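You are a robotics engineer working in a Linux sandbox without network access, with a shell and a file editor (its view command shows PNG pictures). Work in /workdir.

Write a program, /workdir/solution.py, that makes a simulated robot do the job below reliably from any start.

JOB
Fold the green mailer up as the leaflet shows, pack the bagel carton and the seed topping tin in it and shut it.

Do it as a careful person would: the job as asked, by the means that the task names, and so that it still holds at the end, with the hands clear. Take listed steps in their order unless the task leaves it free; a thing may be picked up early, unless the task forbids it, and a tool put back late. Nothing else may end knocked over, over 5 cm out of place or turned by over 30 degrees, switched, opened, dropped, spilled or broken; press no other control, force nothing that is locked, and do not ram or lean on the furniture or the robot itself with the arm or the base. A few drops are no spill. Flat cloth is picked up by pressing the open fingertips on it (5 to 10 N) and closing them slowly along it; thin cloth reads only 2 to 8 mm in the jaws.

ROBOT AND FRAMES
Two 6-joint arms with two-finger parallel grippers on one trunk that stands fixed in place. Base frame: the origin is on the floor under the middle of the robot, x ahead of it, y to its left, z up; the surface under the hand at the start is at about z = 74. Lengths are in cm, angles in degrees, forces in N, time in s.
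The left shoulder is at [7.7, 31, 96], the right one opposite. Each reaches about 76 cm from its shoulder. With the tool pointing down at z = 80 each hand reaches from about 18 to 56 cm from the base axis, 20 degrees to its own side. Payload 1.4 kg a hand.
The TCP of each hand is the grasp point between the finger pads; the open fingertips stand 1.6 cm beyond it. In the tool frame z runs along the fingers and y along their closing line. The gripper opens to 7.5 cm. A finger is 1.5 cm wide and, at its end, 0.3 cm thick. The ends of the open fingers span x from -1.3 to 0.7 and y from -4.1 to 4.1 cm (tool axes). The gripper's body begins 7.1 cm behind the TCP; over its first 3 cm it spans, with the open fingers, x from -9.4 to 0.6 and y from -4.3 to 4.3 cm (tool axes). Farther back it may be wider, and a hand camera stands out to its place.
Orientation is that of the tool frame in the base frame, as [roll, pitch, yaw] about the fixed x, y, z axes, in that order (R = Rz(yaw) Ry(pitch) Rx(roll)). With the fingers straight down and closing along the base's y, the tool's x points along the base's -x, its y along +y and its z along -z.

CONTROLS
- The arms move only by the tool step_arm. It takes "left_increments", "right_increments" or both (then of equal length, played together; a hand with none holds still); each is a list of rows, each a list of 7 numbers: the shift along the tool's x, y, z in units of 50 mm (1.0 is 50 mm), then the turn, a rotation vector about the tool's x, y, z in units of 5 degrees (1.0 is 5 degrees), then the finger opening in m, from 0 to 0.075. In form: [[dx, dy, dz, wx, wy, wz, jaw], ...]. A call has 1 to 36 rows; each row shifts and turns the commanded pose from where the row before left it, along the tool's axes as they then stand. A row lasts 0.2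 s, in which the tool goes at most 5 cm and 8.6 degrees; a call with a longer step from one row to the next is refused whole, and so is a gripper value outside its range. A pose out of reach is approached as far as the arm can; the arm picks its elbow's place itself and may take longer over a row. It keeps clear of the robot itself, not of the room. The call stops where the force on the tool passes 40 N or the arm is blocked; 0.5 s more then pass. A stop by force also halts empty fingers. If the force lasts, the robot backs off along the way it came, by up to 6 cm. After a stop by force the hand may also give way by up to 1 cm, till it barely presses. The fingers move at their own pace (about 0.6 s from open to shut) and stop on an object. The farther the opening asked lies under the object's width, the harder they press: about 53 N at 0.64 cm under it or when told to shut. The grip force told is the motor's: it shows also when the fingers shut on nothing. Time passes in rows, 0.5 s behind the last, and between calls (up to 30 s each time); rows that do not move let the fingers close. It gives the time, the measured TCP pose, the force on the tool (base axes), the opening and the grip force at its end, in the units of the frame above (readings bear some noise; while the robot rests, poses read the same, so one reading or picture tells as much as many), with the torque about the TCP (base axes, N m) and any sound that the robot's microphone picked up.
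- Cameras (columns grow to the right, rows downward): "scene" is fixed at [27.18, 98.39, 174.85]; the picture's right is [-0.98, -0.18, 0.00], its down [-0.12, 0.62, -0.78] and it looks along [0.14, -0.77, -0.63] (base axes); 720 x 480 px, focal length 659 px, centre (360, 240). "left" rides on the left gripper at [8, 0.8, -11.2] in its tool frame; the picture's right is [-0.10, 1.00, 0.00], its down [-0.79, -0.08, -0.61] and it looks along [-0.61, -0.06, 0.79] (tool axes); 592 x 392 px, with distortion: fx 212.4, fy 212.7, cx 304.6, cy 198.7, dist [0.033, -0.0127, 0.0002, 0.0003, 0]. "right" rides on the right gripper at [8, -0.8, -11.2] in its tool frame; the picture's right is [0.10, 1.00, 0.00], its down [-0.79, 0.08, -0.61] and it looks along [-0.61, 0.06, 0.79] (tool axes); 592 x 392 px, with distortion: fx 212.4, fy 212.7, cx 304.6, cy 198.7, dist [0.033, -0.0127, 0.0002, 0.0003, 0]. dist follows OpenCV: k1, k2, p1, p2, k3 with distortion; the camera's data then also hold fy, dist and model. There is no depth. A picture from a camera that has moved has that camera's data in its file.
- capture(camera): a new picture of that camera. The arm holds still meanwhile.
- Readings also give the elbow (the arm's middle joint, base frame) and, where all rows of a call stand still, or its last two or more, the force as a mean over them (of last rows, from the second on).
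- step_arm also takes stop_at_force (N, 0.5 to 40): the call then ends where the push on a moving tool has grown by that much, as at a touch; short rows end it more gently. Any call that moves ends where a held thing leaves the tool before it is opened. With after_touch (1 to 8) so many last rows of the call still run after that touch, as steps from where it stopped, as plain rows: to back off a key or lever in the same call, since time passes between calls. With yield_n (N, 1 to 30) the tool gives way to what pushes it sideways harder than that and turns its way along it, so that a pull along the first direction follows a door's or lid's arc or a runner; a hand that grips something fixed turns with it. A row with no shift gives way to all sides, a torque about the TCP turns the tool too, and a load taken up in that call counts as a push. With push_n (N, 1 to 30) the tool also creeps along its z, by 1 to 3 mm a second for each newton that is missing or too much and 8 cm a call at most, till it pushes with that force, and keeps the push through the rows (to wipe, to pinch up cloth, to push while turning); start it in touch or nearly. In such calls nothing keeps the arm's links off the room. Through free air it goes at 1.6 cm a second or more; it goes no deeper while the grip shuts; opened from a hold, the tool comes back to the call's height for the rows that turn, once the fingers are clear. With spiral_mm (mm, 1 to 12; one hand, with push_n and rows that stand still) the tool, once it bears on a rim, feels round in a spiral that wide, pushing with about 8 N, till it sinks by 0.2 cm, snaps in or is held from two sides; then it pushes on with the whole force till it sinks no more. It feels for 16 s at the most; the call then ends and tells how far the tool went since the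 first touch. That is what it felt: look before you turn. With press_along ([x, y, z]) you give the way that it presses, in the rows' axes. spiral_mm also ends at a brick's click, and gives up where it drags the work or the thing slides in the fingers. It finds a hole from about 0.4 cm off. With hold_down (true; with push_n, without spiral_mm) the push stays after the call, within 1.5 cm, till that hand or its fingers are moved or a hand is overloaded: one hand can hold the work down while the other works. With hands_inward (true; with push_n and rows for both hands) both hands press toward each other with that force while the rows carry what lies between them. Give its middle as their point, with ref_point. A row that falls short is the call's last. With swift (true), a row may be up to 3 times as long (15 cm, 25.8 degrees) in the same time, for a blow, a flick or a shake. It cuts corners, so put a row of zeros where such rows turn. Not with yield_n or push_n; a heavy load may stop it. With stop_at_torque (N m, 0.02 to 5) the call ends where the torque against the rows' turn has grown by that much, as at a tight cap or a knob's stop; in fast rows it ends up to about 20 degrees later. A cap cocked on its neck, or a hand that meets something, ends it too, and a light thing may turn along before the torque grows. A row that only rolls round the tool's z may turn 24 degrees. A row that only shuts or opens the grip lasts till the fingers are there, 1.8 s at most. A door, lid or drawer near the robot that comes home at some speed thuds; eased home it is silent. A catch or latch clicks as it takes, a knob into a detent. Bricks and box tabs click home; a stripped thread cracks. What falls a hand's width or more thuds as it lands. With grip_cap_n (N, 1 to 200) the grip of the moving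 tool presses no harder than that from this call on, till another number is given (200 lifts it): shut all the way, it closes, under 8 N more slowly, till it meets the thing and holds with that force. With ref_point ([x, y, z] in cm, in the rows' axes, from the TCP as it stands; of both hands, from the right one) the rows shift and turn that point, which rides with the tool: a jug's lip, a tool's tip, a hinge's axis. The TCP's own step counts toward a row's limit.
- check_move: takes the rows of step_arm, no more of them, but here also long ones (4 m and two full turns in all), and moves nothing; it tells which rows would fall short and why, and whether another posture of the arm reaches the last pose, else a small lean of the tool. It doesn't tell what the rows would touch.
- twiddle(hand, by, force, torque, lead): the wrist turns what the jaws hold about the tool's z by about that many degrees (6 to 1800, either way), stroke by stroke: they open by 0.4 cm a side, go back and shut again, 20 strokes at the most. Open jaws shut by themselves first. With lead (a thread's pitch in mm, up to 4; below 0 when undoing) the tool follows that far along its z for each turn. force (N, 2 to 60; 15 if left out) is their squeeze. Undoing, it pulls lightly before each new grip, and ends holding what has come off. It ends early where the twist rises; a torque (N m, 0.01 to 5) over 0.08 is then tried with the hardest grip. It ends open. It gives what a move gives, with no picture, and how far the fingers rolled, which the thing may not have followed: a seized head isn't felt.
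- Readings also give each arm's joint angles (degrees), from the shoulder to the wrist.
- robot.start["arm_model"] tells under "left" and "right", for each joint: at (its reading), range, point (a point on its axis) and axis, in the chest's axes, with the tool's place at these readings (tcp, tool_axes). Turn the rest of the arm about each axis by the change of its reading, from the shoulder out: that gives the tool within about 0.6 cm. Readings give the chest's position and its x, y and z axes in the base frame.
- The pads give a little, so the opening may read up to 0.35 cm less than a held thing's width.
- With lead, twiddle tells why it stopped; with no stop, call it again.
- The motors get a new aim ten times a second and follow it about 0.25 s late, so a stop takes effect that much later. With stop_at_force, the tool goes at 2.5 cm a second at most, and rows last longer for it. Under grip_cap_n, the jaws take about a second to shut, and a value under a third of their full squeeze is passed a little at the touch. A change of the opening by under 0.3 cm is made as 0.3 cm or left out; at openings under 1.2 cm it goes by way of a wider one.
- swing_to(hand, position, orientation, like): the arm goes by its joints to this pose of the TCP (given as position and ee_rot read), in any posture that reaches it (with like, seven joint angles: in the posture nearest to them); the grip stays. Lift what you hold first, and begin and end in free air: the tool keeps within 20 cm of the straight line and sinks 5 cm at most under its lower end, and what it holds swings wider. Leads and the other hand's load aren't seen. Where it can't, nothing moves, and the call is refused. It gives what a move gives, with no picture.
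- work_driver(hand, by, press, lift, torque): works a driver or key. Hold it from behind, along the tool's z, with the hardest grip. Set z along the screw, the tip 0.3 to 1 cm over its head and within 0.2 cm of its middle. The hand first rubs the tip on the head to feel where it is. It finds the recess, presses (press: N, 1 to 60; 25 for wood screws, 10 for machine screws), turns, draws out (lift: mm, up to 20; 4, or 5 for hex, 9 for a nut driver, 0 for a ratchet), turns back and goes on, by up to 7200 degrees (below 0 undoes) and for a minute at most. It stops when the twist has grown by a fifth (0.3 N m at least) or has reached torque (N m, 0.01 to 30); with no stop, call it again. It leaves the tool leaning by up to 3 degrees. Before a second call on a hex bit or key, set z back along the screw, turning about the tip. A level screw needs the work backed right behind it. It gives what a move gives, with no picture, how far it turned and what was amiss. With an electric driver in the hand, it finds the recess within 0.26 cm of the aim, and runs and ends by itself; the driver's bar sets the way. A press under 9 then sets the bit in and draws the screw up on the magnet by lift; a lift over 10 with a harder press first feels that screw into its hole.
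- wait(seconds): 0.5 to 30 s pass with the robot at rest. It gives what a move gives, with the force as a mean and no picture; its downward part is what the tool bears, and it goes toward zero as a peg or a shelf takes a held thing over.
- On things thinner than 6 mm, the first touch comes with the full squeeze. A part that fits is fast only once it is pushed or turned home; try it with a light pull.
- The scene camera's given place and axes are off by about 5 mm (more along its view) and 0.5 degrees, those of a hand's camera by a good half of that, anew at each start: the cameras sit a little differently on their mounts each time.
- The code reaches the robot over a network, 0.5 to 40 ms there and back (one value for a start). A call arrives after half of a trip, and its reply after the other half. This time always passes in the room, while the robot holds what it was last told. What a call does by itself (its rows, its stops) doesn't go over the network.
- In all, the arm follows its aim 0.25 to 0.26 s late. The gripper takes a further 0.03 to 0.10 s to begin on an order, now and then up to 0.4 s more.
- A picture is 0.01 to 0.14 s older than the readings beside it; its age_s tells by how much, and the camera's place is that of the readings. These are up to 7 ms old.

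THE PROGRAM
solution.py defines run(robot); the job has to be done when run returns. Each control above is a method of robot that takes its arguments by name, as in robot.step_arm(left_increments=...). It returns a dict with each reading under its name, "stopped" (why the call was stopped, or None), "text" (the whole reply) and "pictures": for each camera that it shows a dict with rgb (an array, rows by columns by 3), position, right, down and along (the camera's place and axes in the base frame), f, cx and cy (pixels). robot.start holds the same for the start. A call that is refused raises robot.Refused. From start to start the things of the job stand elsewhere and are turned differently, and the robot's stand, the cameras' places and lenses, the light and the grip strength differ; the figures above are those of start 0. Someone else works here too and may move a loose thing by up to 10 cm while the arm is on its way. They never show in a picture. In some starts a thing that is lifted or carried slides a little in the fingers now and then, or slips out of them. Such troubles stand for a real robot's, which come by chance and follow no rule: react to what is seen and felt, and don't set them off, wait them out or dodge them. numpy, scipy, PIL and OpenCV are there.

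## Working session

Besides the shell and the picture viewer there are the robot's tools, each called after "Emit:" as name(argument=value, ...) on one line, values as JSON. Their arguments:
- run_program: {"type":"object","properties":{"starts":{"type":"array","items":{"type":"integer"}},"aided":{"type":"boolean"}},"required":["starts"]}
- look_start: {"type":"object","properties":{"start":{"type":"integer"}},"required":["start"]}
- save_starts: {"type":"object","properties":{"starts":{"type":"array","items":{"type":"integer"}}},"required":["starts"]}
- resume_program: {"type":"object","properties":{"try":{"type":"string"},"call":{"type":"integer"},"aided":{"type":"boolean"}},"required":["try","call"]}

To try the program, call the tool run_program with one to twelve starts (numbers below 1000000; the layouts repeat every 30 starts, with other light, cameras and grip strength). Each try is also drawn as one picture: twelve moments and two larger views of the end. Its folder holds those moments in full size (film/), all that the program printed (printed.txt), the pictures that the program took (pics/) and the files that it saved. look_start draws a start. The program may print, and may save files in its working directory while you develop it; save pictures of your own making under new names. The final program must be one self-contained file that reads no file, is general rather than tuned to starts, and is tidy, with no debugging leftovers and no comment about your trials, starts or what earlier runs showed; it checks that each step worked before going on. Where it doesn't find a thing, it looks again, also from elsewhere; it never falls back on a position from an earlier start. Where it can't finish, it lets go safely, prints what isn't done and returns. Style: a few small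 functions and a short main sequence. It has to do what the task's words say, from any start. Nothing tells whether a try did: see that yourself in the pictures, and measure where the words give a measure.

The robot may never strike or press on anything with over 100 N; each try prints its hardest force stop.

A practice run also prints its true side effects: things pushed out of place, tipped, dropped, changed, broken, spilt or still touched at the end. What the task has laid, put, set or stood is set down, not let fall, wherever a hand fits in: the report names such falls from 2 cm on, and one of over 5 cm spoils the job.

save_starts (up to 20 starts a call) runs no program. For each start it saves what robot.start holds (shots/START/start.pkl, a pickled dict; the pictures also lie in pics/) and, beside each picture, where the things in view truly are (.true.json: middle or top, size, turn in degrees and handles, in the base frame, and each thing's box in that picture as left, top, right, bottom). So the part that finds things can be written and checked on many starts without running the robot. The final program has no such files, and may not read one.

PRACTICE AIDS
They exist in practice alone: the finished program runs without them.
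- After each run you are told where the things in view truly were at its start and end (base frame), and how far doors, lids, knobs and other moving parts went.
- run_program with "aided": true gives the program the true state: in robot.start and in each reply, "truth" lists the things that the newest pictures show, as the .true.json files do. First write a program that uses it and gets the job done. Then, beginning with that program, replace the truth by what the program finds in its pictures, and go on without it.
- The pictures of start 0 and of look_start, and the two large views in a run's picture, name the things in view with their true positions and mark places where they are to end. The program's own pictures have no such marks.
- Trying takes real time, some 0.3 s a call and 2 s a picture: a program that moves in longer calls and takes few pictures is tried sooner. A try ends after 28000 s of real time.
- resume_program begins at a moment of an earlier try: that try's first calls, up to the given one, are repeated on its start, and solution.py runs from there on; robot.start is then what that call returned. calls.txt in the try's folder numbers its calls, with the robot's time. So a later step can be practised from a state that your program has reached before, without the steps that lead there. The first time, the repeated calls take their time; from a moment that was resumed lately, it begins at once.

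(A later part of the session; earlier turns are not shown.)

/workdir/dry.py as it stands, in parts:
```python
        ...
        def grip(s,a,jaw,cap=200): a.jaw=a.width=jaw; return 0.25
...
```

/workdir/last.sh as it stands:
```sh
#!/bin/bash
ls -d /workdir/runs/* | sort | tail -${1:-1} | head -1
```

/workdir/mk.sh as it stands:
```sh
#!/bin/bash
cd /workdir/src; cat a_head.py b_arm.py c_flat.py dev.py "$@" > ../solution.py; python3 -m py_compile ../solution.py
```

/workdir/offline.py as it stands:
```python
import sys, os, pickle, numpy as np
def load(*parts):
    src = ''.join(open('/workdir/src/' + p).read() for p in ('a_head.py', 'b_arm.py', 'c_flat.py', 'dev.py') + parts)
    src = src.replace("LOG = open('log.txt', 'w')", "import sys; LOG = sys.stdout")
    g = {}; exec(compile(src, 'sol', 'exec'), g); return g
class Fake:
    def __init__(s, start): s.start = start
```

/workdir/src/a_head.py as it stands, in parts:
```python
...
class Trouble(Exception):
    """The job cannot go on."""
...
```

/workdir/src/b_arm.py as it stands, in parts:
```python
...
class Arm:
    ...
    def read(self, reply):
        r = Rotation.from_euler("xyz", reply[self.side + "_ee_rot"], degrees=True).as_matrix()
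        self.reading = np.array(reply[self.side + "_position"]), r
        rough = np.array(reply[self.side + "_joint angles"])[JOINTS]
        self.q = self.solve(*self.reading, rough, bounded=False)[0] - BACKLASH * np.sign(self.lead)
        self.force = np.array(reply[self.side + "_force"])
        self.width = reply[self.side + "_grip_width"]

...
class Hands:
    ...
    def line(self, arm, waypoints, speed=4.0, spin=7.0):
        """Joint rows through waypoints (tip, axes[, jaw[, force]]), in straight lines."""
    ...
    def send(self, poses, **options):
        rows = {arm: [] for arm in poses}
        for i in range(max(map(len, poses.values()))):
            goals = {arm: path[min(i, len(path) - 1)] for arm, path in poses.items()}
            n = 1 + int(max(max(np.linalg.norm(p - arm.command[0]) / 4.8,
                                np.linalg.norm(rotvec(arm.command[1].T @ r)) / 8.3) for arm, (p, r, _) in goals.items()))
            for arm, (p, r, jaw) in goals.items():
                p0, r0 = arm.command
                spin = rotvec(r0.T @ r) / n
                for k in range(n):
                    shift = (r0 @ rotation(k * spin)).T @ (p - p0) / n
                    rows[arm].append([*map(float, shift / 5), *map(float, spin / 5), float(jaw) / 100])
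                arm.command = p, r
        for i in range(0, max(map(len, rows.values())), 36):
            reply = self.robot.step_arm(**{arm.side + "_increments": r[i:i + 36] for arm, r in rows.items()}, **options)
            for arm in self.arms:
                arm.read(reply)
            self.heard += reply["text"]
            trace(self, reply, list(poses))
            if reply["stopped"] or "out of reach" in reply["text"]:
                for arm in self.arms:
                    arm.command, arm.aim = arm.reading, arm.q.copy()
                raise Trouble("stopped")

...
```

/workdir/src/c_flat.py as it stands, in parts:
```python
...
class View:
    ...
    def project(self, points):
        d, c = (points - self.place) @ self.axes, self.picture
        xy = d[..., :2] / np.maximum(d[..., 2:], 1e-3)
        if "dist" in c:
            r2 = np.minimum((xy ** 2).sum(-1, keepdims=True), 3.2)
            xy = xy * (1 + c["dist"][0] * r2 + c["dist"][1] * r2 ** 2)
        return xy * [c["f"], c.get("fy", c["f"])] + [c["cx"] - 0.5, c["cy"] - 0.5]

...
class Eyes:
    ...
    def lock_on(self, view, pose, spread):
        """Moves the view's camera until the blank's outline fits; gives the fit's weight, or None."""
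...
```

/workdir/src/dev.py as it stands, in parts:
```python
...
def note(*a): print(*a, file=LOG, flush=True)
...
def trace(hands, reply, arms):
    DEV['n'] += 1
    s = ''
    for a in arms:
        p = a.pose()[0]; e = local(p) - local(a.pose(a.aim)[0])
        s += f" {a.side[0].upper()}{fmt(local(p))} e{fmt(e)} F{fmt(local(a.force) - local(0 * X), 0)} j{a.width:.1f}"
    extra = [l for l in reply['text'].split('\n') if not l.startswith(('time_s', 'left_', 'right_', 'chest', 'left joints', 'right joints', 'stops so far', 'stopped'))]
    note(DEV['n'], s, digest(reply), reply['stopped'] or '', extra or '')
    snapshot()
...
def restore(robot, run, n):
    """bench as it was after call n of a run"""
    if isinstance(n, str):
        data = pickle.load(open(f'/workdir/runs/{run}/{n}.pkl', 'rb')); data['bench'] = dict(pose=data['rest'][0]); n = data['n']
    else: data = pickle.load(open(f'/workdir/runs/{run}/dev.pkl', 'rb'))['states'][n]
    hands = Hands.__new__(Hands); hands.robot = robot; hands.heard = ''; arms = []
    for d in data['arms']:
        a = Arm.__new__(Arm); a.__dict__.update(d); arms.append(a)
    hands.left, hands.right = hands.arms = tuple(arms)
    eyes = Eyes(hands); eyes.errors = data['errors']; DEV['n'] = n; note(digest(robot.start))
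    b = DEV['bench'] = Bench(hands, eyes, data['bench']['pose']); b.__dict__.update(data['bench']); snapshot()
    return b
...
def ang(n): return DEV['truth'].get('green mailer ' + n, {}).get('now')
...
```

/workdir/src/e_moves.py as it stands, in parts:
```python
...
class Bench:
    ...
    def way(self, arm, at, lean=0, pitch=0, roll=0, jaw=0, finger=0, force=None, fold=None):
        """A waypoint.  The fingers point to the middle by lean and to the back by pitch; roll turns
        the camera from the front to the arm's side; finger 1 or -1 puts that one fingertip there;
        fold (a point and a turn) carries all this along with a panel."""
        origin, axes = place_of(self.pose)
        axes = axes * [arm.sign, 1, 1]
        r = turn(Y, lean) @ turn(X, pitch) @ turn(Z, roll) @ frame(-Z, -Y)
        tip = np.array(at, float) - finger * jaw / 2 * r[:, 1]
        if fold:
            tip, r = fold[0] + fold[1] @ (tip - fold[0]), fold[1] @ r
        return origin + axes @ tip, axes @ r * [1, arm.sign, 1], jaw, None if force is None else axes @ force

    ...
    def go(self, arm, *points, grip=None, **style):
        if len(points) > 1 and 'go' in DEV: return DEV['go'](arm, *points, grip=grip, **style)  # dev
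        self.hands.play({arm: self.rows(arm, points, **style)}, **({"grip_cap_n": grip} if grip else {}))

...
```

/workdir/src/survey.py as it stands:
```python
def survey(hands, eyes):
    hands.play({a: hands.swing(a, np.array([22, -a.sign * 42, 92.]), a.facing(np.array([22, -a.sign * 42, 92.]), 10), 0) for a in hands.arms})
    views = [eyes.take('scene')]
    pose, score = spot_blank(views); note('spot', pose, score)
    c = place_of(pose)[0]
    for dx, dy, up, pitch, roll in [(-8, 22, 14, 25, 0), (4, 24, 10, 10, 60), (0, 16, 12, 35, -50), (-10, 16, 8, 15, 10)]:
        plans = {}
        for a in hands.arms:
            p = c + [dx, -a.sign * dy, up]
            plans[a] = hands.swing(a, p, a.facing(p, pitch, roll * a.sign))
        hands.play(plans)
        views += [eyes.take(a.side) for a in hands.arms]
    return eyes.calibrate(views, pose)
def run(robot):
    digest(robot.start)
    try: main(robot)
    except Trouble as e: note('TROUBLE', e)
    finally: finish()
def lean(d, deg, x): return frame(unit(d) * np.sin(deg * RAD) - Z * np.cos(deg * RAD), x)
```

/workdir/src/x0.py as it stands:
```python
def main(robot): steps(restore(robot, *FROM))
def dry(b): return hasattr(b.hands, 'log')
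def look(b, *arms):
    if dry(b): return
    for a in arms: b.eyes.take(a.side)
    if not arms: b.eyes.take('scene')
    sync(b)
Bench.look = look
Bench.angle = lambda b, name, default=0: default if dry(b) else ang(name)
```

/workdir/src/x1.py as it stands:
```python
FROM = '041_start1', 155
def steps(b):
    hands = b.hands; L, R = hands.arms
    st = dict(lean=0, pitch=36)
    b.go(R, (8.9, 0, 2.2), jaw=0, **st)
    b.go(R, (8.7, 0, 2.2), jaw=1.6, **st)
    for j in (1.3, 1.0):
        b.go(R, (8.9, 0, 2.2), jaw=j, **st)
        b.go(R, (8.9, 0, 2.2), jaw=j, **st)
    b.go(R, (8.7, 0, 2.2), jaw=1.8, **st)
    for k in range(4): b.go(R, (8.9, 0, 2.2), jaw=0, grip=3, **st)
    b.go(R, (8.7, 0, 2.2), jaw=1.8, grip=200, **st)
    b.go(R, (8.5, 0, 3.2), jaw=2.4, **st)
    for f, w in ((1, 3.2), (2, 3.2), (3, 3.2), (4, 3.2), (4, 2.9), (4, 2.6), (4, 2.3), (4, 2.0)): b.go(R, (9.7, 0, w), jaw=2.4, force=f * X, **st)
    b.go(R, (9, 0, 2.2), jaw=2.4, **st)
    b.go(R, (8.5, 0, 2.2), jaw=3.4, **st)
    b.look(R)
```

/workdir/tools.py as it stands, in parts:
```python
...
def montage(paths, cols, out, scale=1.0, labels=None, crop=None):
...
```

```bash
cd /workdir && python3 - <<'E'
s=open('src/b_arm.py').read()
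s=s.replace('''                raise Trouble("stopped")''','''                if "left the tool" in (reply["stopped"] or ""):
                    return
                raise Trouble("stopped")''')
open('src/b_arm.py','w').write(s)
E
./mk.sh e_moves.py survey.py x0.py x1.py
```

```text
(no output)
```

Emit:
resume_program(try="041_start1", call=155, aided=true)

```text
start 1: the program ran to its end; ended at 245 s after 24 calls; force stops 0; side effects: post box left back ear is still touched; picture: runs/045_start1/film.png
truly, at the start (base frame, cm): green mailer middle [37.5, -7.0, 74.1], turned -91.0 degrees; bagel carton middle [49.2, 28.5, 75.1], turned 33.0 degrees; green mailer inside top [37.9, -7.0, 74.3], turned -91.0 degrees; seed topping tin middle [47.7, -26.5, 74.8], turned -11.0 degrees; green mailer right inner wall middle [37.3, -26.4, 74.1], turned to 0.0 degrees (shut 90.0, open 0.0); green mailer right wall top middle [37.3, -23.0, 74.1], turned to 0.0 degrees (shut 90.0, open 0.0); green mailer right front ear middle [28.7, -18.4, 74.1], turned to -0.0 degrees (shut 90.0, open 0.0); green mailer left inner wall middle [37.7, 12.4, 74.1], turned to 0.0 degrees (shut 90.0, open 0.0); green mailer right outer wall middle [37.3, -19.5, 74.1], turned to -0.0 degrees (shut 90.0, open 0.0); green mailer left wall top middle [37.7, 9.0, 74.1], turned to 0.0 degrees (shut 90.0, open 0.0); green mailer right back ear middle [46.0, -18.6, 74.1], turned to 0.0 degrees (shut 90.0, open 0.0)
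truly, at the end (base frame, cm): green mailer middle [40.2, -3.0, 74.2], turned -90.0 degrees; bagel carton middle [49.2, 28.5, 75.1], turned 33.0 degrees; green mailer inside top [40.6, -3.0, 74.3], turned -90.0 degrees; seed topping tin middle [47.7, -26.5, 74.8], turned -11.0 degrees; green mailer right front ear middle [36.9, -12.0, 77.4], turned to 89.5 degrees (shut 90.0, open 0.0); green mailer left back ear middle [43.3, 6.1, 77.2], turned to 86.3 degrees (shut 90.0, open 0.0); green mailer right inner wall middle [40.3, -11.7, 77.6], turned to 109.2 degrees (shut 90.0, open 0.0); green mailer right outer wall middle [40.3, -12.4, 77.3], turned to 89.9 degrees (shut 90.0, open 0.0); green mailer right wall top middle [40.3, -12.0, 80.6], turned to 69.4 degrees (shut 90.0, open 0.0); green mailer left front ear middle [36.8, 5.9, 77.3], turned to 90.5 degrees (shut 90.0, open 0.0); green mailer left outer wall middle [40.2, 9.5, 74.2], turned to 0.6 degrees (shut 90.0, open 0.0); green mailer left lid wing middle [45.8, 7.5, 86.0], turned to 0.0 degrees (shut 90.0, open 0.0); green mailer left wall top middle [40.2, 13.0, 74.2], turned to 0.0 degrees (shut 90.0, open 0.0); green mailer front wall middle [34.3, -3.0, 77.3], turned to 85.8 degrees (shut 90.0, open 0.0); green mailer back wall middle [45.9, -3.0, 77.3], turned to 89.9 degrees (shut 90.0, open 0.0); green mailer left inner wall middle [40.1, 16.4, 74.2], turned to -0.0 degrees (shut 90.0, open 0.0)
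truly, parts that move: green mailer right inner wall turns from 90 (shut) to 0 (open) degrees: 0 at the start, 0 to 110.9 on the way, 109.2 at the end; green mailer right wall top turns from 90 (shut) to 0 (open) degrees: 0 at the start, 0 to 73.6 on the way, 69.4 at the end; green mailer right front ear turns from 90 (shut) to 0 (open) degrees: -0 at the start, -0 to 90 on the way, 89.5 at the end; green mailer left inner wall turns from 90 (shut) to 0 (open) degrees: 0 at the start, 0 to 0 on the way, -0 at the end; green mailer right outer wall turns from 90 (shut) to 0 (open) degrees: -0 at the start, -0 to 90 on the way, 89.9 at the end; green mailer left wall top turns from 90 (shut) to 0 (open) degrees: 0 at the start, 0 to 0 on the way, 0 at the end; green mailer right back ear turns from 90 (shut) to 0 (open) degrees: 0 at the start, 0 to 0 on the way, 0 at the end; green mailer left back ear turns from 90 (shut) to 0 (open) degrees: 88.7 at the start, 86.3 to 88.9 on the way, 86.3 at the end
```

```bash
cd /workdir && cat $(./last.sh)/log.txt | cut -c1-200 | head -40
```

```text
156  R(8.8 0.1 2.3) e(-0.1 0.1 0.1) F(3 -4 3) j0.9   
157  R(8.5 0.0 2.3) e(-0.2 0.1 0.1) F(2 -4 3) j1.6 riw=98 row=89 rwt=74  
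158  R(8.6 -0.0 2.2) e(-0.3 0.0 0.0) F(-0 -1 -0) j1.3 riw=105 row=90 rwt=70 stopped in row 1 (right hand): the held thing left the tool; the commanded pose is now the measured one 
159  R(8.7 0.0 2.2) e(-0.2 0.0 0.0) F(-4 2 -2) j1.3   
160  R(8.8 0.0 2.3) e(-0.1 0.0 0.1) F(-2 2 -2) j1.0 riw=109 rwt=69  
161  R(8.8 0.1 2.3) e(-0.1 0.1 0.1) F(-1 -0 -1) j1.0   
162  R(8.8 -0.0 2.1) e(0.1 -0.0 -0.1) F(2 -1 1) j1.8 rwt=70  
163  R(8.9 -0.2 2.0) e(-0.0 -0.2 -0.2) F(-2 1 0) j1.0 M(40.1 -2.5 -91) riw=110 rwt=69  
164  R(8.9 -0.2 2.0) e(-0.0 -0.2 -0.2) F(0 0 -1) j1.0   
165  R(8.9 -0.2 2.0) e(-0.0 -0.2 -0.2) F(-0 1 -1) j0.9 rwt=70  
166  R(8.9 -0.2 2.0) e(-0.0 -0.2 -0.2) F(-1 -0 -2) j0.9   
167  R(8.9 -0.2 2.1) e(0.2 -0.1 -0.1) F(3 -2 2) j1.8 riw=109 rwt=69  
168  R(8.6 -0.2 3.0) e(0.1 -0.2 -0.2) F(1 0 -2) j2.4   
169  R(9.8 -0.1 3.0) e(0.1 -0.1 -0.1) F(-5 2 -2) j2.4 M(40.2 -2.6 -91) lbe=88  
170  R(9.9 -0.1 3.1) e(0.2 -0.1 -0.1) F(-1 -0 -3) j2.5 M(40.2 -2.7 -91)  
171  R(10.0 0.1 3.2) e(0.3 0.1 -0.0) F(-4 2 -3) j2.5 M(40.2 -2.8 -90) lbe=87  
172  R(10.3 0.2 3.2) e(0.6 0.2 -0.0) F(-0 -2 -0) j2.5 M(40.2 -2.9 -90)  
173  R(10.4 0.2 3.1) e(0.7 0.2 0.2) F(-1 0 3) j2.5   
174  R(10.4 0.1 2.6) e(0.7 0.1 -0.0) F(-0 -2 -1) j2.5 M(40.2 -3.0 -90) lbe=86  
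175  R(10.4 0.1 2.3) e(0.7 0.1 0.0) F(1 -2 3) j2.5   
176  R(10.4 0.1 2.1) e(0.7 0.1 0.1) F(0 -2 3) j2.4   
177  R(9.1 -0.0 2.1) e(0.1 -0.0 -0.1) F(5 -3 -1) j2.4   
178  R(8.6 -0.1 2.1) e(0.1 -0.1 -0.0) F(5 -3 -0) j3.4   
```

```bash
cd /workdir && cat > src/x1.py <<'E'
FROM = '045_start1', 179
def steps(b):
    hands = b.hands; L, R = hands.arms
    st = dict(lean=0, pitch=36)
    b.go(R, (9, -2, 5), (9, -3, 9), jaw=3.4, **st)
    st = dict(lean=20, pitch=15, roll=60, jaw=0)
    b.go(R, (9, -1, 9), (8.8, -1, 7.5), **st)
    for f in (0, 3, 6, 10, 15, 20, 25): b.go(R, (8.8, -1, 6.7), force=-f * Z, **st)
    b.go(R, (8.8, -1, 7.5), (8.8, -1, 10), **st)
    b.look(R)
E
./mk.sh e_moves.py survey.py x0.py x1.py; python3 dry.py e_moves.py,x0.py,x1.py 40,-3,-90 | head -3
```

```text
 8 rows R(9.0 -3.0 9.0)(37 9 132 9 111 31) | guard 18.2 body/j5 phys 18.2 low 7.9 lim 39 trunk 9 lid 3.3
10 rows R(8.8 -1.0 7.5)(27 19 119 19 80 -28) | guard 18.3 body/body phys 17.8 low 11.5 lim 41 trunk 10 lid 0.4
 1 rows R(8.8 -1.0 6.7)(27 20 120 17 80 -28) | guard 18.8 body/body phys 18.3 low 10.7 lim 53 trunk 16 lid 0.4
```

Emit:
resume_program(try="045_start1", call=179, aided=true)

```text
start 1: the program ran to its end; ended at 255 s after 11 calls; force stops 0; side effects: post box left back ear is still touched; picture: runs/046_start1/film.png
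truly, at the start (base frame, cm): green mailer middle [37.5, -7.0, 74.1], turned -91.0 degrees; bagel carton middle [49.2, 28.5, 75.1], turned 33.0 degrees; green mailer inside top [37.9, -7.0, 74.3], turned -91.0 degrees; seed topping tin middle [47.7, -26.5, 74.8], turned -11.0 degrees; green mailer right inner wall middle [37.3, -26.4, 74.1], turned to 0.0 degrees (shut 90.0, open 0.0); green mailer right wall top middle [37.3, -23.0, 74.1], turned to 0.0 degrees (shut 90.0, open 0.0); green mailer right front ear middle [28.7, -18.4, 74.1], turned to -0.0 degrees (shut 90.0, open 0.0); green mailer left inner wall middle [37.7, 12.4, 74.1], turned to 0.0 degrees (shut 90.0, open 0.0); green mailer right outer wall middle [37.3, -19.5, 74.1], turned to -0.0 degrees (shut 90.0, open 0.0); green mailer left wall top middle [37.7, 9.0, 74.1], turned to 0.0 degrees (shut 90.0, open 0.0); green mailer right back ear middle [46.0, -18.6, 74.1], turned to 0.0 degrees (shut 90.0, open 0.0)
truly, at the end (base frame, cm): green mailer middle [40.2, -3.0, 74.2], turned -90.0 degrees; bagel carton middle [49.2, 28.5, 75.1], turned 33.0 degrees; green mailer inside top [40.6, -3.0, 74.3], turned -90.0 degrees; seed topping tin middle [47.7, -26.5, 74.8], turned -11.0 degrees; green mailer left back ear middle [43.3, 6.2, 77.2], turned to 86.1 degrees (shut 90.0, open 0.0); green mailer right wall top middle [40.3, -12.0, 80.6], turned to 69.5 degrees (shut 90.0, open 0.0); green mailer left front ear middle [36.8, 5.9, 77.3], turned to 90.5 degrees (shut 90.0, open 0.0); green mailer left outer wall middle [40.2, 9.5, 74.2], turned to 0.6 degrees (shut 90.0, open 0.0); green mailer right lid wing middle [46.0, -13.5, 86.0], turned to 0.0 degrees (shut 90.0, open 0.0); green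 mailer left lid wing middle [45.8, 7.5, 86.0], turned to 0.0 degrees (shut 90.0, open 0.0); green mailer right inner wall middle [40.3, -11.6, 77.6], turned to 108.9 degrees (shut 90.0, open 0.0); green mailer left wall top middle [40.1, 13.0, 74.2], turned to 0.0 degrees (shut 90.0, open 0.0); green mailer right front ear middle [36.9, -12.1, 77.3], turned to 89.5 degrees (shut 90.0, open 0.0); green mailer right outer wall middle [40.3, -12.4, 77.3], turned to 89.9 degrees (shut 90.0, open 0.0); green mailer back wall middle [45.9, -3.0, 77.3], turned to 89.9 degrees (shut 90.0, open 0.0); green mailer left inner wall middle [40.1, 16.4, 74.3], turned to -0.0 degrees (shut 90.0, open 0.0)
truly, parts that move: green mailer right inner wall turns from 90 (shut) to 0 (open) degrees: 0 at the start, 0 to 110.9 on the way, 108.9 at the end; green mailer right wall top turns from 90 (shut) to 0 (open) degrees: 0 at the start, 0 to 73.6 on the way, 69.5 at the end; green mailer right front ear turns from 90 (shut) to 0 (open) degrees: -0 at the start, -0 to 90 on the way, 89.5 at the end; green mailer left inner wall turns from 90 (shut) to 0 (open) degrees: 0 at the start, 0 to 0 on the way, -0 at the end; green mailer right outer wall turns from 90 (shut) to 0 (open) degrees: -0 at the start, -0 to 90 on the way, 89.9 at the end; green mailer left wall top turns from 90 (shut) to 0 (open) degrees: 0 at the start, 0 to 0 on the way, 0 at the end; green mailer right back ear turns from 90 (shut) to 0 (open) degrees: 0 at the start, 0 to 0 on the way, 0 at the end; green mailer left back ear turns from 90 (shut) to 0 (open) degrees: 88.7 at the start, 86.1 to 88.9 on the way, 86.1 at the end
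```

```bash
cd /workdir && cat $(./last.sh)/log.txt | cut -c1-200 | head -40
```

```text
180  R(9.2 -3.1 9.0) e(0.2 -0.1 -0.0) F(0 1 -3) j3.4   
181  R(8.9 -1.0 7.5) e(0.1 0.0 -0.0) F(-0 0 2) j0.0   
182  R(8.9 -1.1 6.9) e(0.1 -0.1 0.2) F(-1 1 4) j0.0 rwt=70  
183  R(8.8 -1.1 6.8) e(0.0 -0.1 0.1) F(4 -7 6) j0.0 rwt=69  
184  R(8.8 -1.1 6.8) e(0.0 -0.1 0.1) F(-1 -1 7) j0.0   
185  R(8.9 -1.1 6.7) e(0.1 -0.1 0.0) F(3 -7 12) j0.0 rwt=70  
186  R(8.9 -1.2 6.6) e(0.1 -0.2 -0.1) F(1 1 13) j0.0   
187  R(9.1 -1.2 6.6) e(0.3 -0.2 -0.1) F(2 -4 20) j0.0   
188  R(9.3 -1.6 6.1) e(0.5 -0.6 -0.6) F(-0 1 26) j0.0   
189  R(8.8 -0.8 10.1) e(0.0 0.2 0.1) F(-1 -0 -4) j0.0   
```

```bash
cd /workdir && cat > tmp/rect.py <<'E'
import sys; sys.path.insert(0,'/workdir')
from offline import *
import cv2
from tools import montage
g=load('e_moves.py')
def plan(V,pose,box,ppc=40,w=0.3):
    o,r=g['place_of'](pose)
    us=np.arange(box[0],box[1],1/ppc); vs=np.arange(box[3],box[2],-1/ppc)
    P=o+np.stack([*np.meshgrid(us,vs),np.full((len(vs),len(us)),w)],-1)@r.T
    px=V.project(P).astype(np.float32)
    im=cv2.remap(V.picture['rgb'][:,:,::-1].copy(),px[...,0],px[...,1],cv2.INTER_CUBIC)
    im=np.clip(im*2.0,0,255).astype(np.uint8)
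    for u in range(int(np.ceil(box[0])),int(box[1])+1): cv2.line(im,(int((u-box[0])*ppc),0),(int((u-box[0])*ppc),12),(0,0,255),1); cv2.putText(im,str(u),(int((u-box[0])*ppc)+2,24),0,0.4,(0,0,255),1)
    return im
ims=[]
for run in ('020_start4','020_start21'):
    d=pickle.load(open(f'/workdir/runs/{run}/dev.pkl','rb'))
    pose=pickle.load(open(f'/workdir/runs/{run}/cal.pkl','rb'))['rest'][0]
    E=g['Eyes'](None)
    for v in d['views']:
        if v['name']=='right' and v['n'] in (8,11,14):
            V=g['View'](v['name'],v['picture'],None); V.place,V.axes=v['place'],v['axes']
            if E.lock_on(V,pose,(1.5,3)) is not None: ims.append(np.hstack([plan(V,pose,(7.5,10.5,-5,5),40),plan(V,pose,(14.5,17.5,-5,5),40),plan(V,pose,(21,24,-5,5),40)]))
montage(ims,3,'/workdir/tmp/m.png')
E
python3 tmp/rect.py
python3 - <<'E'
s=open('/workdir/src/dev.py').read()
s=s.replace("if not l.startswith(('time_s', 'left_', 'right_', 'chest', 'left joints', 'right joints', 'stops so far', 'stopped'))]","if not l.startswith(('time_s', 'left_', 'right_', 'chest', 'left joints', 'right joints', 'stops so far', 'stopped')) or any(k in l.lower() for k in ('click', 'sound', 'hear', 'thud', 'snap'))]")
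open('/workdir/src/dev.py','w').write(s)
E
```

```text
(no output)
```

View /workdir/tmp/m.png

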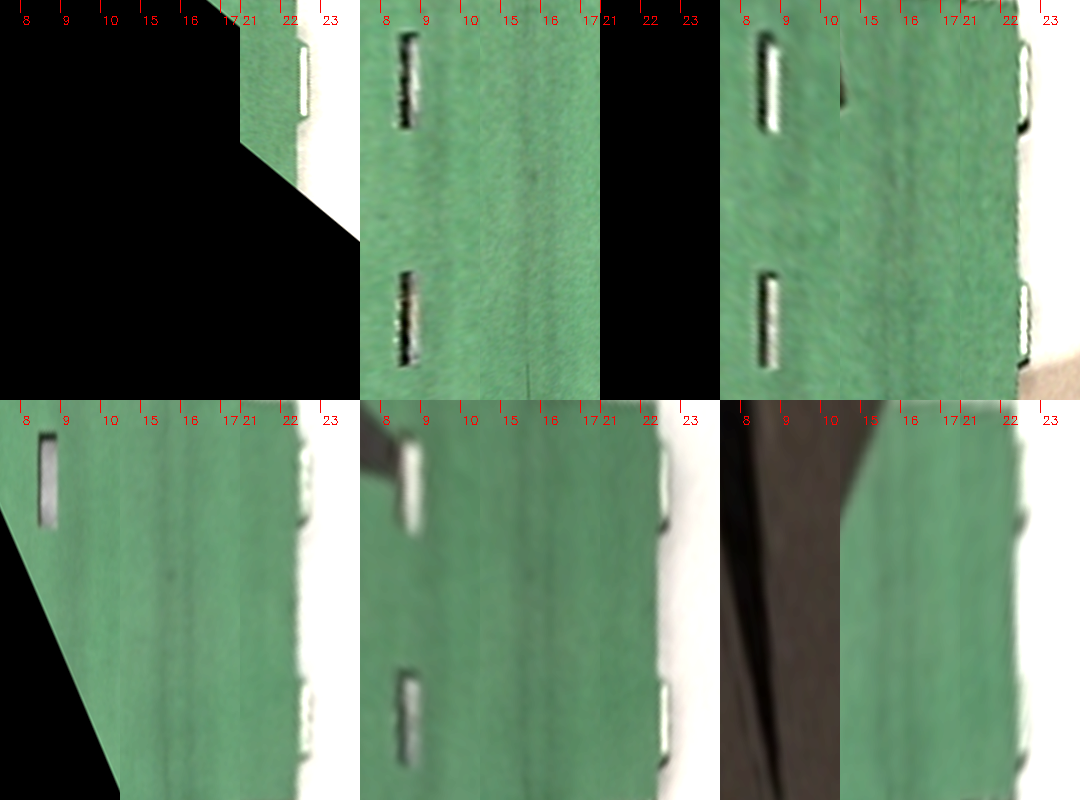

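```bash
cd /workdir && cat > src/x1.py <<'E'
FROM = '041_start1', 155
def steps(b):
    hands = b.hands; L, R = hands.arms
    st = dict(lean=0, pitch=36)
    def say(): note('   ', ang('right outer wall'), ang('right wall top'), ang('right inner wall'))
    b.go(R, (8.9, 0, 2.2), jaw=0, **st); say()
    b.go(R, (8.7, 0, 2.2), jaw=1.6, **st); say()
    for j in (1.3, 1.3, 1.0, 1.0):
        b.go(R, (8.9, 0, 2.2), jaw=j, **st); say()
    b.go(R, (8.7, 0, 2.2), jaw=1.8, **st); say()
    b.go(R, (8.5, 0, 2.2), jaw=3.4, **st); say()
    b.go(R, (9, -2, 5), (9, -3, 9), jaw=3.4, **st)
    b.go(R, (6, -3, 9), (4, -1, 8), jaw=3.4, lean=-5, pitch=20, roll=-40)
    b.look(R)
    note(sorted({l.split(':')[0] for l in hands.heard.split('\n')}))
E
./mk.sh e_moves.py survey.py x0.py x1.py; python3 dry.py e_moves.py,x0.py,x1.py 40,-3,-90 2>&1| tail -4
```

```text
    None None None
 3 rows R(9.0 -3.0 9.0)(37 9 132 9 111 31) | guard 18.2 body/j5 phys 18.2 low 7.9 lim 39 trunk 9 lid 3.7
 7 rows R(4.0 -1.0 8.0)(36 25 107 33 106 73) | guard 13.8 body/j5 phys 13.7 low 11.7 lim 43 trunk 12 lid -0.4
['']
```

Emit:
resume_program(try="041_start1", call=155, aided=true)

```text
start 1: the program ran to its end; ended at 236 s after 11 calls; force stops 0; side effects: post box left back ear is still touched; picture: runs/047_start1/film.png
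truly, at the start (base frame, cm): green mailer middle [37.5, -7.0, 74.1], turned -91.0 degrees; bagel carton middle [49.2, 28.5, 75.1], turned 33.0 degrees; green mailer inside top [37.9, -7.0, 74.3], turned -91.0 degrees; seed topping tin middle [47.7, -26.5, 74.8], turned -11.0 degrees; green mailer right inner wall middle [37.3, -26.4, 74.1], turned to 0.0 degrees (shut 90.0, open 0.0); green mailer right wall top middle [37.3, -23.0, 74.1], turned to 0.0 degrees (shut 90.0, open 0.0); green mailer right front ear middle [28.7, -18.4, 74.1], turned to -0.0 degrees (shut 90.0, open 0.0); green mailer left inner wall middle [37.7, 12.4, 74.1], turned to 0.0 degrees (shut 90.0, open 0.0); green mailer right outer wall middle [37.3, -19.5, 74.1], turned to -0.0 degrees (shut 90.0, open 0.0); green mailer left wall top middle [37.7, 9.0, 74.1], turned to 0.0 degrees (shut 90.0, open 0.0); green mailer right back ear middle [46.0, -18.6, 74.1], turned to 0.0 degrees (shut 90.0, open 0.0)
truly, at the end (base frame, cm): green mailer middle [40.1, -2.5, 74.2], turned -91.0 degrees; bagel carton middle [49.2, 28.5, 75.1], turned 33.0 degrees; green mailer inside top [40.5, -2.5, 74.3], turned -91.0 degrees; seed topping tin middle [47.7, -26.5, 74.8], turned -11.0 degrees; green mailer left back ear middle [43.5, 6.5, 77.2], turned to 88.7 degrees (shut 90.0, open 0.0); green mailer left front ear middle [36.9, 6.6, 77.3], turned to 90.5 degrees (shut 90.0, open 0.0); green mailer right wall top middle [39.9, -11.5, 80.6], turned to 69.5 degrees (shut 90.0, open 0.0); green mailer left outer wall middle [40.4, 10.0, 74.2], turned to 0.6 degrees (shut 90.0, open 0.0); green mailer right inner wall middle [39.9, -11.1, 77.6], turned to 108.7 degrees (shut 90.0, open 0.0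); green mailer right front ear middle [36.5, -11.4, 77.3], turned to 89.6 degrees (shut 90.0, open 0.0); green mailer right outer wall middle [39.9, -11.8, 77.3], turned to 89.8 degrees (shut 90.0, open 0.0); green mailer left lid wing middle [46.0, 7.9, 86.0], turned to 0.0 degrees (shut 90.0, open 0.0); green mailer left wall top middle [40.5, 13.5, 74.2], turned to 0.0 degrees (shut 90.0, open 0.0); green mailer front wall middle [34.2, -2.3, 77.3], turned to 85.8 degrees (shut 90.0, open 0.0); green mailer lid middle [45.7, -2.6, 86.0], turned to 0.0 degrees (shut 90.0, open 0.0); green mailer back wall middle [45.8, -2.6, 77.3], turned to 90.1 degrees (shut 90.0, open 0.0)
truly, parts that move: green mailer right inner wall turns from 90 (shut) to 0 (open) degrees: 0 at the start, 0 to 110.9 on the way, 108.7 at the end; green mailer right wall top turns from 90 (shut) to 0 (open) degrees: 0 at the start, 0 to 73.6 on the way, 69.5 at the end; green mailer right front ear turns from 90 (shut) to 0 (open) degrees: -0 at the start, -0 to 90 on the way, 89.6 at the end; green mailer left inner wall turns from 90 (shut) to 0 (open) degrees: 0 at the start, 0 to 0 on the way, -0 at the end; green mailer right outer wall turns from 90 (shut) to 0 (open) degrees: -0 at the start, -0 to 90 on the way, 89.8 at the end; green mailer left wall top turns from 90 (shut) to 0 (open) degrees: 0 at the start, 0 to 0 on the way, 0 at the end; green mailer right back ear turns from 90 (shut) to 0 (open) degrees: 0 at the start, 0 to 0 on the way, 0 at the end; green mailer left back ear turns from 90 (shut) to 0 (open) degrees: 88.7 at the start, 88.7 to 88.9 on the way, 88.7 at the end
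```

```bash
cd /workdir && cat $(./last.sh)/log.txt | cut -c1-600 | head -40; ls $(./last.sh)/pics
```

```text
156  R(8.8 0.1 2.3) e(-0.1 0.1 0.1) F(3 -4 3) j0.9   
    90.0 69.2 110.8
157  R(8.5 0.0 2.3) e(-0.2 0.1 0.1) F(2 -4 3) j1.6 riw=98 row=89 rwt=74  
    89.3 73.6 98.5
158  R(8.6 -0.0 2.2) e(-0.3 0.0 0.0) F(-0 -1 -0) j1.3 riw=105 row=90 rwt=70 stopped in row 1 (right hand): the held thing left the tool; the commanded pose is now the measured one 
    89.8 70.0 105.2
159  R(8.7 0.0 2.2) e(-0.2 0.1 0.0) F(-4 2 -1) j1.3   
    89.6 70.1 105.3
160  R(8.8 0.0 2.2) e(-0.1 0.0 0.0) F(0 -1 -1) j1.0 riw=109 rwt=69  
    89.9 69.4 109.0
161  R(8.8 0.0 2.3) e(-0.1 0.0 0.1) F(-0 -1 -2) j1.0   
    89.9 69.4 109.0
162  R(8.9 0.1 2.2) e(0.2 0.1 0.0) F(2 0 2) j1.8 rwt=70  
    89.9 69.5 108.9
163  R(8.7 -0.1 2.1) e(0.2 -0.1 -0.1) F(2 -1 1) j3.4   
    89.8 69.5 108.8
164  R(9.1 -2.9 9.1) e(0.1 0.1 0.1) F(2 1 -3) j3.4   
165  R(4.3 -0.9 7.9) e(0.3 0.1 -0.1) F(5 -5 0) j3.4 M(40.1 -2.5 -91)  
['chest axes', 'chest position', 'left_ee_rot', 'left_elbow', 'left_force', 'left_ft_torque', 'left_grip_force', 'left_grip_width', 'left_joint angles', 'left_mean force', 'left_position', "right joints allow a turn about the tool's z of", 'right_ee_rot', 'right_elbow', 'right_force', 'right_ft_torque', 'right_grip_force', 'right_grip_width', 'right_joint angles', 'right_mean force', 'right_position', 'stopped in row 1 (right hand)', 'time_s']
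194_right.json
194_right.png
205_right.json
205_right.png
```

```bash
cd /workdir && python3 -c "
import cv2,numpy as np
im=cv2.imread('runs/047_start1/pics/205_right.png'); cv2.imwrite('tmp/m.png',cv2.resize(np.clip(im*1.7,0,255).astype(np.uint8),None,fx=2,fy=2,interpolation=cv2.INTER_CUBIC))"
```

```text
(no output)
```

View /workdir/tmp/m.png

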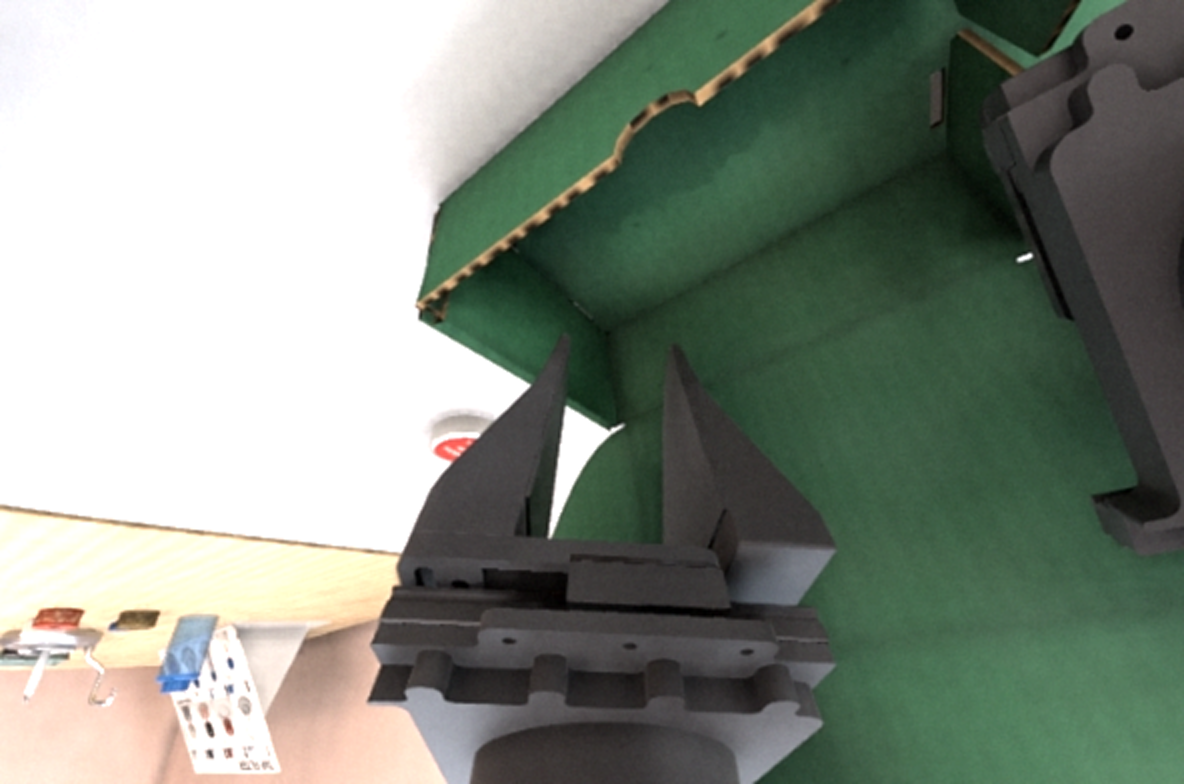

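```bash
cd /workdir && cat > src/x1.py <<'E'
FROM = '047_start1', 161
def steps(b):
    hands = b.hands; L, R = hands.arms
    st = dict(lean=0, pitch=36)
    def say(): note('   ', ang('right outer wall'), ang('right wall top'), ang('right inner wall'))
    for j in (0.9, 0.8, 0.7):
        b.go(R, (9.0, 0, 1.2), jaw=1.6, **st); say()
        b.go(R, (9.0, 0, 1.2), jaw=j, **st); b.go(R, (9.0, 0, 1.2), jaw=j, **st); say()
    b.go(R, (9.0, 0, 1.0), jaw=1.6, **st); say()
    b.go(R, (9.0, 0, 0.8), jaw=1.6, **st)
    hands.grip(R, 0); say()
    for lean in (5, 10, 15):
        b.go(R, (9.0, 0, 0.8), jaw=0, pitch=36, lean=-lean, force=-6 * Z); say()
    b.go(R, (9.0, 0, 0.8), jaw=0, **st); say()
    b.go(R, (9.0, 0, 0.8), jaw=2.5, **st); say()
E
./mk.sh e_moves.py survey.py x0.py x1.py; python3 dry.py e_moves.py,x0.py,x1.py 40,-3,-90 2>&1| grep rows | tail -4
```

```text
 1 rows R(9.0 -0.0 0.8)(38 31 125 -2 118 28) | guard 15.5 body/j5 phys 15.3 low 3.3 lim 47 trunk 13 lid 1.7
 1 rows R(9.0 -0.0 0.8)(40 33 122 3 123 29) | guard 14.1 body/j5 phys 13.9 low 3.1 lim 51 trunk 13 lid 1.7
 3 rows R(9.0 -0.0 0.8)(34 28 132 -11 109 28) | guard 15.5 body/j5 phys 15.3 low 3.3 lim 41 trunk 10 lid 1.7
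 1 rows R(9.0 -0.0 0.8)(34 28 132 -11 109 28) | guard 18.5 body/j5 phys 18.4 low 3.7 lim 41 trunk 10 lid 1.7
```

Emit:
resume_program(try="047_start1", call=161, aided=true)

```text
start 1: the program ran to its end; ended at 247 s after 18 calls; force stops 0; side effects: post box left back ear is still touched; picture: runs/048_start1/film.png
truly, at the start (base frame, cm): green mailer middle [37.5, -7.0, 74.1], turned -91.0 degrees; bagel carton middle [49.2, 28.5, 75.1], turned 33.0 degrees; green mailer inside top [37.9, -7.0, 74.3], turned -91.0 degrees; seed topping tin middle [47.7, -26.5, 74.8], turned -11.0 degrees; green mailer right inner wall middle [37.3, -26.4, 74.1], turned to 0.0 degrees (shut 90.0, open 0.0); green mailer right wall top middle [37.3, -23.0, 74.1], turned to 0.0 degrees (shut 90.0, open 0.0); green mailer right front ear middle [28.7, -18.4, 74.1], turned to -0.0 degrees (shut 90.0, open 0.0); green mailer left inner wall middle [37.7, 12.4, 74.1], turned to 0.0 degrees (shut 90.0, open 0.0); green mailer right outer wall middle [37.3, -19.5, 74.1], turned to -0.0 degrees (shut 90.0, open 0.0); green mailer left wall top middle [37.7, 9.0, 74.1], turned to 0.0 degrees (shut 90.0, open 0.0); green mailer right back ear middle [46.0, -18.6, 74.1], turned to 0.0 degrees (shut 90.0, open 0.0)
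truly, at the end (base frame, cm): green mailer middle [40.1, -2.2, 74.2], turned -92.0 degrees; bagel carton middle [49.2, 28.5, 75.1], turned 33.0 degrees; green mailer inside top [40.5, -2.2, 74.3], turned -92.0 degrees; seed topping tin middle [47.7, -26.5, 74.8], turned -11.0 degrees; green mailer left back ear middle [43.5, 6.7, 77.2], turned to 89.8 degrees (shut 90.0, open 0.0); green mailer right outer wall middle [39.9, -11.6, 77.3], turned to 89.9 degrees (shut 90.0, open 0.0); green mailer right inner wall middle [39.9, -10.9, 77.6], turned to 109.2 degrees (shut 90.0, open 0.0); green mailer right front ear middle [36.5, -11.1, 77.3], turned to 89.5 degrees (shut 90.0, open 0.0); green mailer right wall top middle [39.9, -11.2, 80.6], turned to 69.4 degrees (shut 90.0, open 0.0); green mailer left front ear middle [37.0, 6.8, 77.3], turned to 90.5 degrees (shut 90.0, open 0.0); green mailer left outer wall middle [40.5, 10.3, 74.2], turned to 0.8 degrees (shut 90.0, open 0.0); green mailer left lid wing middle [46.1, 8.1, 86.0], turned to 0.0 degrees (shut 90.0, open 0.0); green mailer left wall top middle [40.6, 13.7, 74.2], turned to 0.0 degrees (shut 90.0, open 0.0); green mailer back wall middle [45.8, -2.4, 77.3], turned to 90.0 degrees (shut 90.0, open 0.0); green mailer front wall middle [34.2, -2.1, 77.3], turned to 85.8 degrees (shut 90.0, open 0.0); green mailer left inner wall middle [40.7, 17.2, 74.3], turned to -0.0 degrees (shut 90.0, open 0.0)
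truly, parts that move: green mailer right inner wall turns from 90 (shut) to 0 (open) degrees: 0 at the start, 0 to 110.9 on the way, 109.2 at the end; green mailer right wall top turns from 90 (shut) to 0 (open) degrees: 0 at the start, 0 to 74.1 on the way, 69.4 at the end; green mailer right front ear turns from 90 (shut) to 0 (open) degrees: -0 at the start, -0 to 90 on the way, 89.5 at the end; green mailer left inner wall turns from 90 (shut) to 0 (open) degrees: 0 at the start, 0 to 0 on the way, -0 at the end; green mailer right outer wall turns from 90 (shut) to 0 (open) degrees: -0 at the start, -0 to 90.4 on the way, 89.9 at the end; green mailer left wall top turns from 90 (shut) to 0 (open) degrees: 0 at the start, 0 to 0 on the way, 0 at the end; green mailer right back ear turns from 90 (shut) to 0 (open) degrees: 0 at the start, 0 to 0 on the way, 0 at the end; green mailer left back ear turns from 90 (shut) to 0 (open) degrees: 88.7 at the start, 88.4 to 95.7 on the way, 89.8 at the end
```

```bash
cd /workdir && cat $(./last.sh)/log.txt | cut -c1-200 | head -60
```

```text
162  R(9.1 -0.1 1.1) e(0.1 -0.1 -0.1) F(-2 -1 4) j1.6 rwt=70  
    89.9 69.5 108.9
163  R(8.9 -0.1 1.1) e(-0.1 -0.1 -0.1) F(-3 0 0) j0.9 M(40.1 -2.5 -91) rwt=71  
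164  R(8.9 -0.1 1.1) e(-0.1 -0.1 -0.1) F(1 -1 -1) j0.9   
    89.9 71.0 109.1
165  R(9.0 -0.1 1.1) e(0.0 -0.1 -0.1) F(1 0 -3) j1.6 rwt=69  
    89.9 69.4 109.3
166  R(9.1 -0.0 1.1) e(0.1 -0.0 -0.1) F(-2 2 0) j0.9 M(40.1 -2.6 -91) lbe=88 riw=110 rwt=70  
167  R(9.0 -0.1 1.1) e(0.0 -0.1 -0.1) F(-0 1 -0) j0.9   
    90.0 70.4 109.6
168  R(9.0 -0.1 1.1) e(0.0 -0.0 -0.1) F(0 2 -2) j1.6 riw=109  
    89.9 69.5 109.3
169  R(9.0 -0.1 1.1) e(0.0 -0.1 -0.1) F(0 1 0) j0.9 riw=110  
170  R(9.1 -0.1 1.1) e(0.0 -0.1 -0.1) F(-1 2 0) j0.9   
    90.0 70.1 110.0
171  R(8.9 0.2 1.2) e(-0.1 0.2 0.2) F(1 -2 3) j1.6 riw=109  
    89.9 69.5 109.2
172  R(9.2 -0.2 0.7) e(0.2 -0.1 -0.1) F(-1 1 1) j1.6 rwt=69  
173  R(9.1 -0.2 0.6) e(0.1 -0.2 -0.2) F(1 -0 2) j0.9 riw=110 rwt=70  
174  R(9.1 -0.2 0.6) e(0.1 -0.2 -0.2) F(-0 1 2) j0.9   
    90.0 70.1 110.0
175  R(8.7 -0.2 0.6) e(-0.3 -0.2 -0.2) F(8 -6 8) j0.9 M(40.2 -2.2 -92) lbe=89 riw=108 rwt=72  
    90.4 72.4 107.8
176  R(7.7 0.2 0.8) e(-1.3 0.2 0.0) F(8 -5 8) j0.9 M(40.6 -1.2 -92 tilt1) lbe=92 riw=107 rwt=73  
    90.4 73.3 106.9
177  R(6.6 0.3 1.2) e(-2.4 0.3 0.4) F(12 -7 10) j1.0 M(41.0 -0.1 -92 tilt2) lbe=96 low=2 riw=106 rwt=74  
    90.4 74.1 106.1
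178  R(8.6 -0.2 0.6) e(-0.4 -0.2 -0.2) F(-5 2 -2) j0.9 M(40.1 -2.2 -92) lbe=90 riw=109 rwt=71  
    89.9 70.7 109.4
179  R(9.2 -0.1 0.6) e(0.1 -0.1 -0.2) F(-2 1 -2) j2.5 rwt=69  
    89.9 69.4 109.2
```

```bash
cd /workdir && cat > src/x1.py <<'E'
FROM = '047_start1', 161
def steps(b):
    hands = b.hands; L, R = hands.arms
    st = dict(lean=0, pitch=36)
    def say(): note('   ', ang('right outer wall'), ang('right wall top'), ang('right inner wall'))
    b.go(R, (9.0, 0, 2.2), jaw=1.6, **st)
    hands.grip(R, 0); say()
    b.go(R, (9.0, 0, 2.2), jaw=0, **st); say()
    b.go(R, (8.7, 0, 2.2), jaw=1.6, **st); say()
    b.go(R, (8.7, 0, 2.2), jaw=2.6, **st); say()
    b.go(R, (9.0, 0, 0.8), jaw=1.6, **st)
    hands.grip(R, 0); say()
    for lean in (4, 8, 12):
        b.go(R, (9.0, 0, 0.8), jaw=0, pitch=36, lean=lean, force=-6 * Z); say()
    b.go(R, (9.0, 0, 0.8), jaw=0, **st); say()
    b.go(R, (9.0, 0, 0.8), jaw=2.5, **st); say()
E
./mk.sh e_moves.py survey.py x0.py x1.py
```

```text
(no output)
```

Emit:
resume_program(try="047_start1", call=161, aided=true)

```text
start 1: the program ran to its end; ended at 244 s after 14 calls; force stops 0; side effects: post box left back ear is still touched; picture: runs/049_start1/film.png
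truly, at the start (base frame, cm): green mailer middle [37.5, -7.0, 74.1], turned -91.0 degrees; bagel carton middle [49.2, 28.5, 75.1], turned 33.0 degrees; green mailer inside top [37.9, -7.0, 74.3], turned -91.0 degrees; seed topping tin middle [47.7, -26.5, 74.8], turned -11.0 degrees; green mailer right inner wall middle [37.3, -26.4, 74.1], turned to 0.0 degrees (shut 90.0, open 0.0); green mailer right wall top middle [37.3, -23.0, 74.1], turned to 0.0 degrees (shut 90.0, open 0.0); green mailer right front ear middle [28.7, -18.4, 74.1], turned to -0.0 degrees (shut 90.0, open 0.0); green mailer left inner wall middle [37.7, 12.4, 74.1], turned to 0.0 degrees (shut 90.0, open 0.0); green mailer right outer wall middle [37.3, -19.5, 74.1], turned to -0.0 degrees (shut 90.0, open 0.0); green mailer left wall top middle [37.7, 9.0, 74.1], turned to 0.0 degrees (shut 90.0, open 0.0); green mailer right back ear middle [46.0, -18.6, 74.1], turned to 0.0 degrees (shut 90.0, open 0.0)
truly, at the end (base frame, cm): green mailer middle [40.2, -2.5, 74.4], turned -92.0 degrees; bagel carton middle [49.2, 28.5, 75.1], turned 33.0 degrees; green mailer inside top [40.6, -2.5, 74.6], turned -92.0 degrees; seed topping tin middle [47.7, -26.5, 74.8], turned -11.0 degrees; green mailer left back ear middle [43.7, 6.4, 77.7], turned to 88.8 degrees (shut 90.0, open 0.0); green mailer right outer wall middle [39.8, -11.9, 77.5], turned to 89.6 degrees (shut 90.0, open 0.0); green mailer right inner wall middle [39.9, -11.2, 77.7], turned to 100.9 degrees (shut 90.0, open 0.0); green mailer right front ear middle [36.5, -11.5, 77.4], turned to 89.5 degrees (shut 90.0, open 0.0); green mailer right wall top middle [39.7, -11.6, 80.7], turned to 78.3 degrees (shut 90.0, open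 0.0); green mailer left front ear middle [37.0, 6.5, 77.5], turned to 90.5 degrees (shut 90.0, open 0.0); green mailer left outer wall middle [40.6, 10.0, 74.5], turned to 0.5 degrees (shut 90.0, open 0.0); green mailer left lid wing middle [46.3, 7.8, 86.5], turned to 0.0 degrees (shut 90.0, open 0.0); green mailer left wall top middle [40.7, 13.4, 74.5], turned to 0.0 degrees (shut 90.0, open 0.0); green mailer back wall middle [45.9, -2.7, 77.8], turned to 87.1 degrees (shut 90.0, open 0.0); green mailer front wall middle [34.2, -2.4, 77.3], turned to 85.8 degrees (shut 90.0, open 0.0); green mailer left inner wall middle [40.8, 16.9, 74.6], turned to -0.0 degrees (shut 90.0, open 0.0)
truly, parts that move: green mailer right inner wall turns from 90 (shut) to 0 (open) degrees: 0 at the start, 0 to 109 on the way, 100.9 at the end; green mailer right wall top turns from 90 (shut) to 0 (open) degrees: 0 at the start, 0 to 78.4 on the way, 78.3 at the end; green mailer right front ear turns from 90 (shut) to 0 (open) degrees: -0 at the start, -0 to 89.9 on the way, 89.5 at the end; green mailer left inner wall turns from 90 (shut) to 0 (open) degrees: 0 at the start, 0 to 0 on the way, -0 at the end; green mailer right outer wall turns from 90 (shut) to 0 (open) degrees: -0 at the start, -0 to 90.3 on the way, 89.6 at the end; green mailer left wall top turns from 90 (shut) to 0 (open) degrees: 0 at the start, 0 to 0 on the way, 0 at the end; green mailer right back ear turns from 90 (shut) to 0 (open) degrees: 0 at the start, 0 to 0 on the way, 0 at the end; green mailer left back ear turns from 90 (shut) to 0 (open) degrees: 88.8 at the start, 86.7 to 89 on the way, 88.8 at the end
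```

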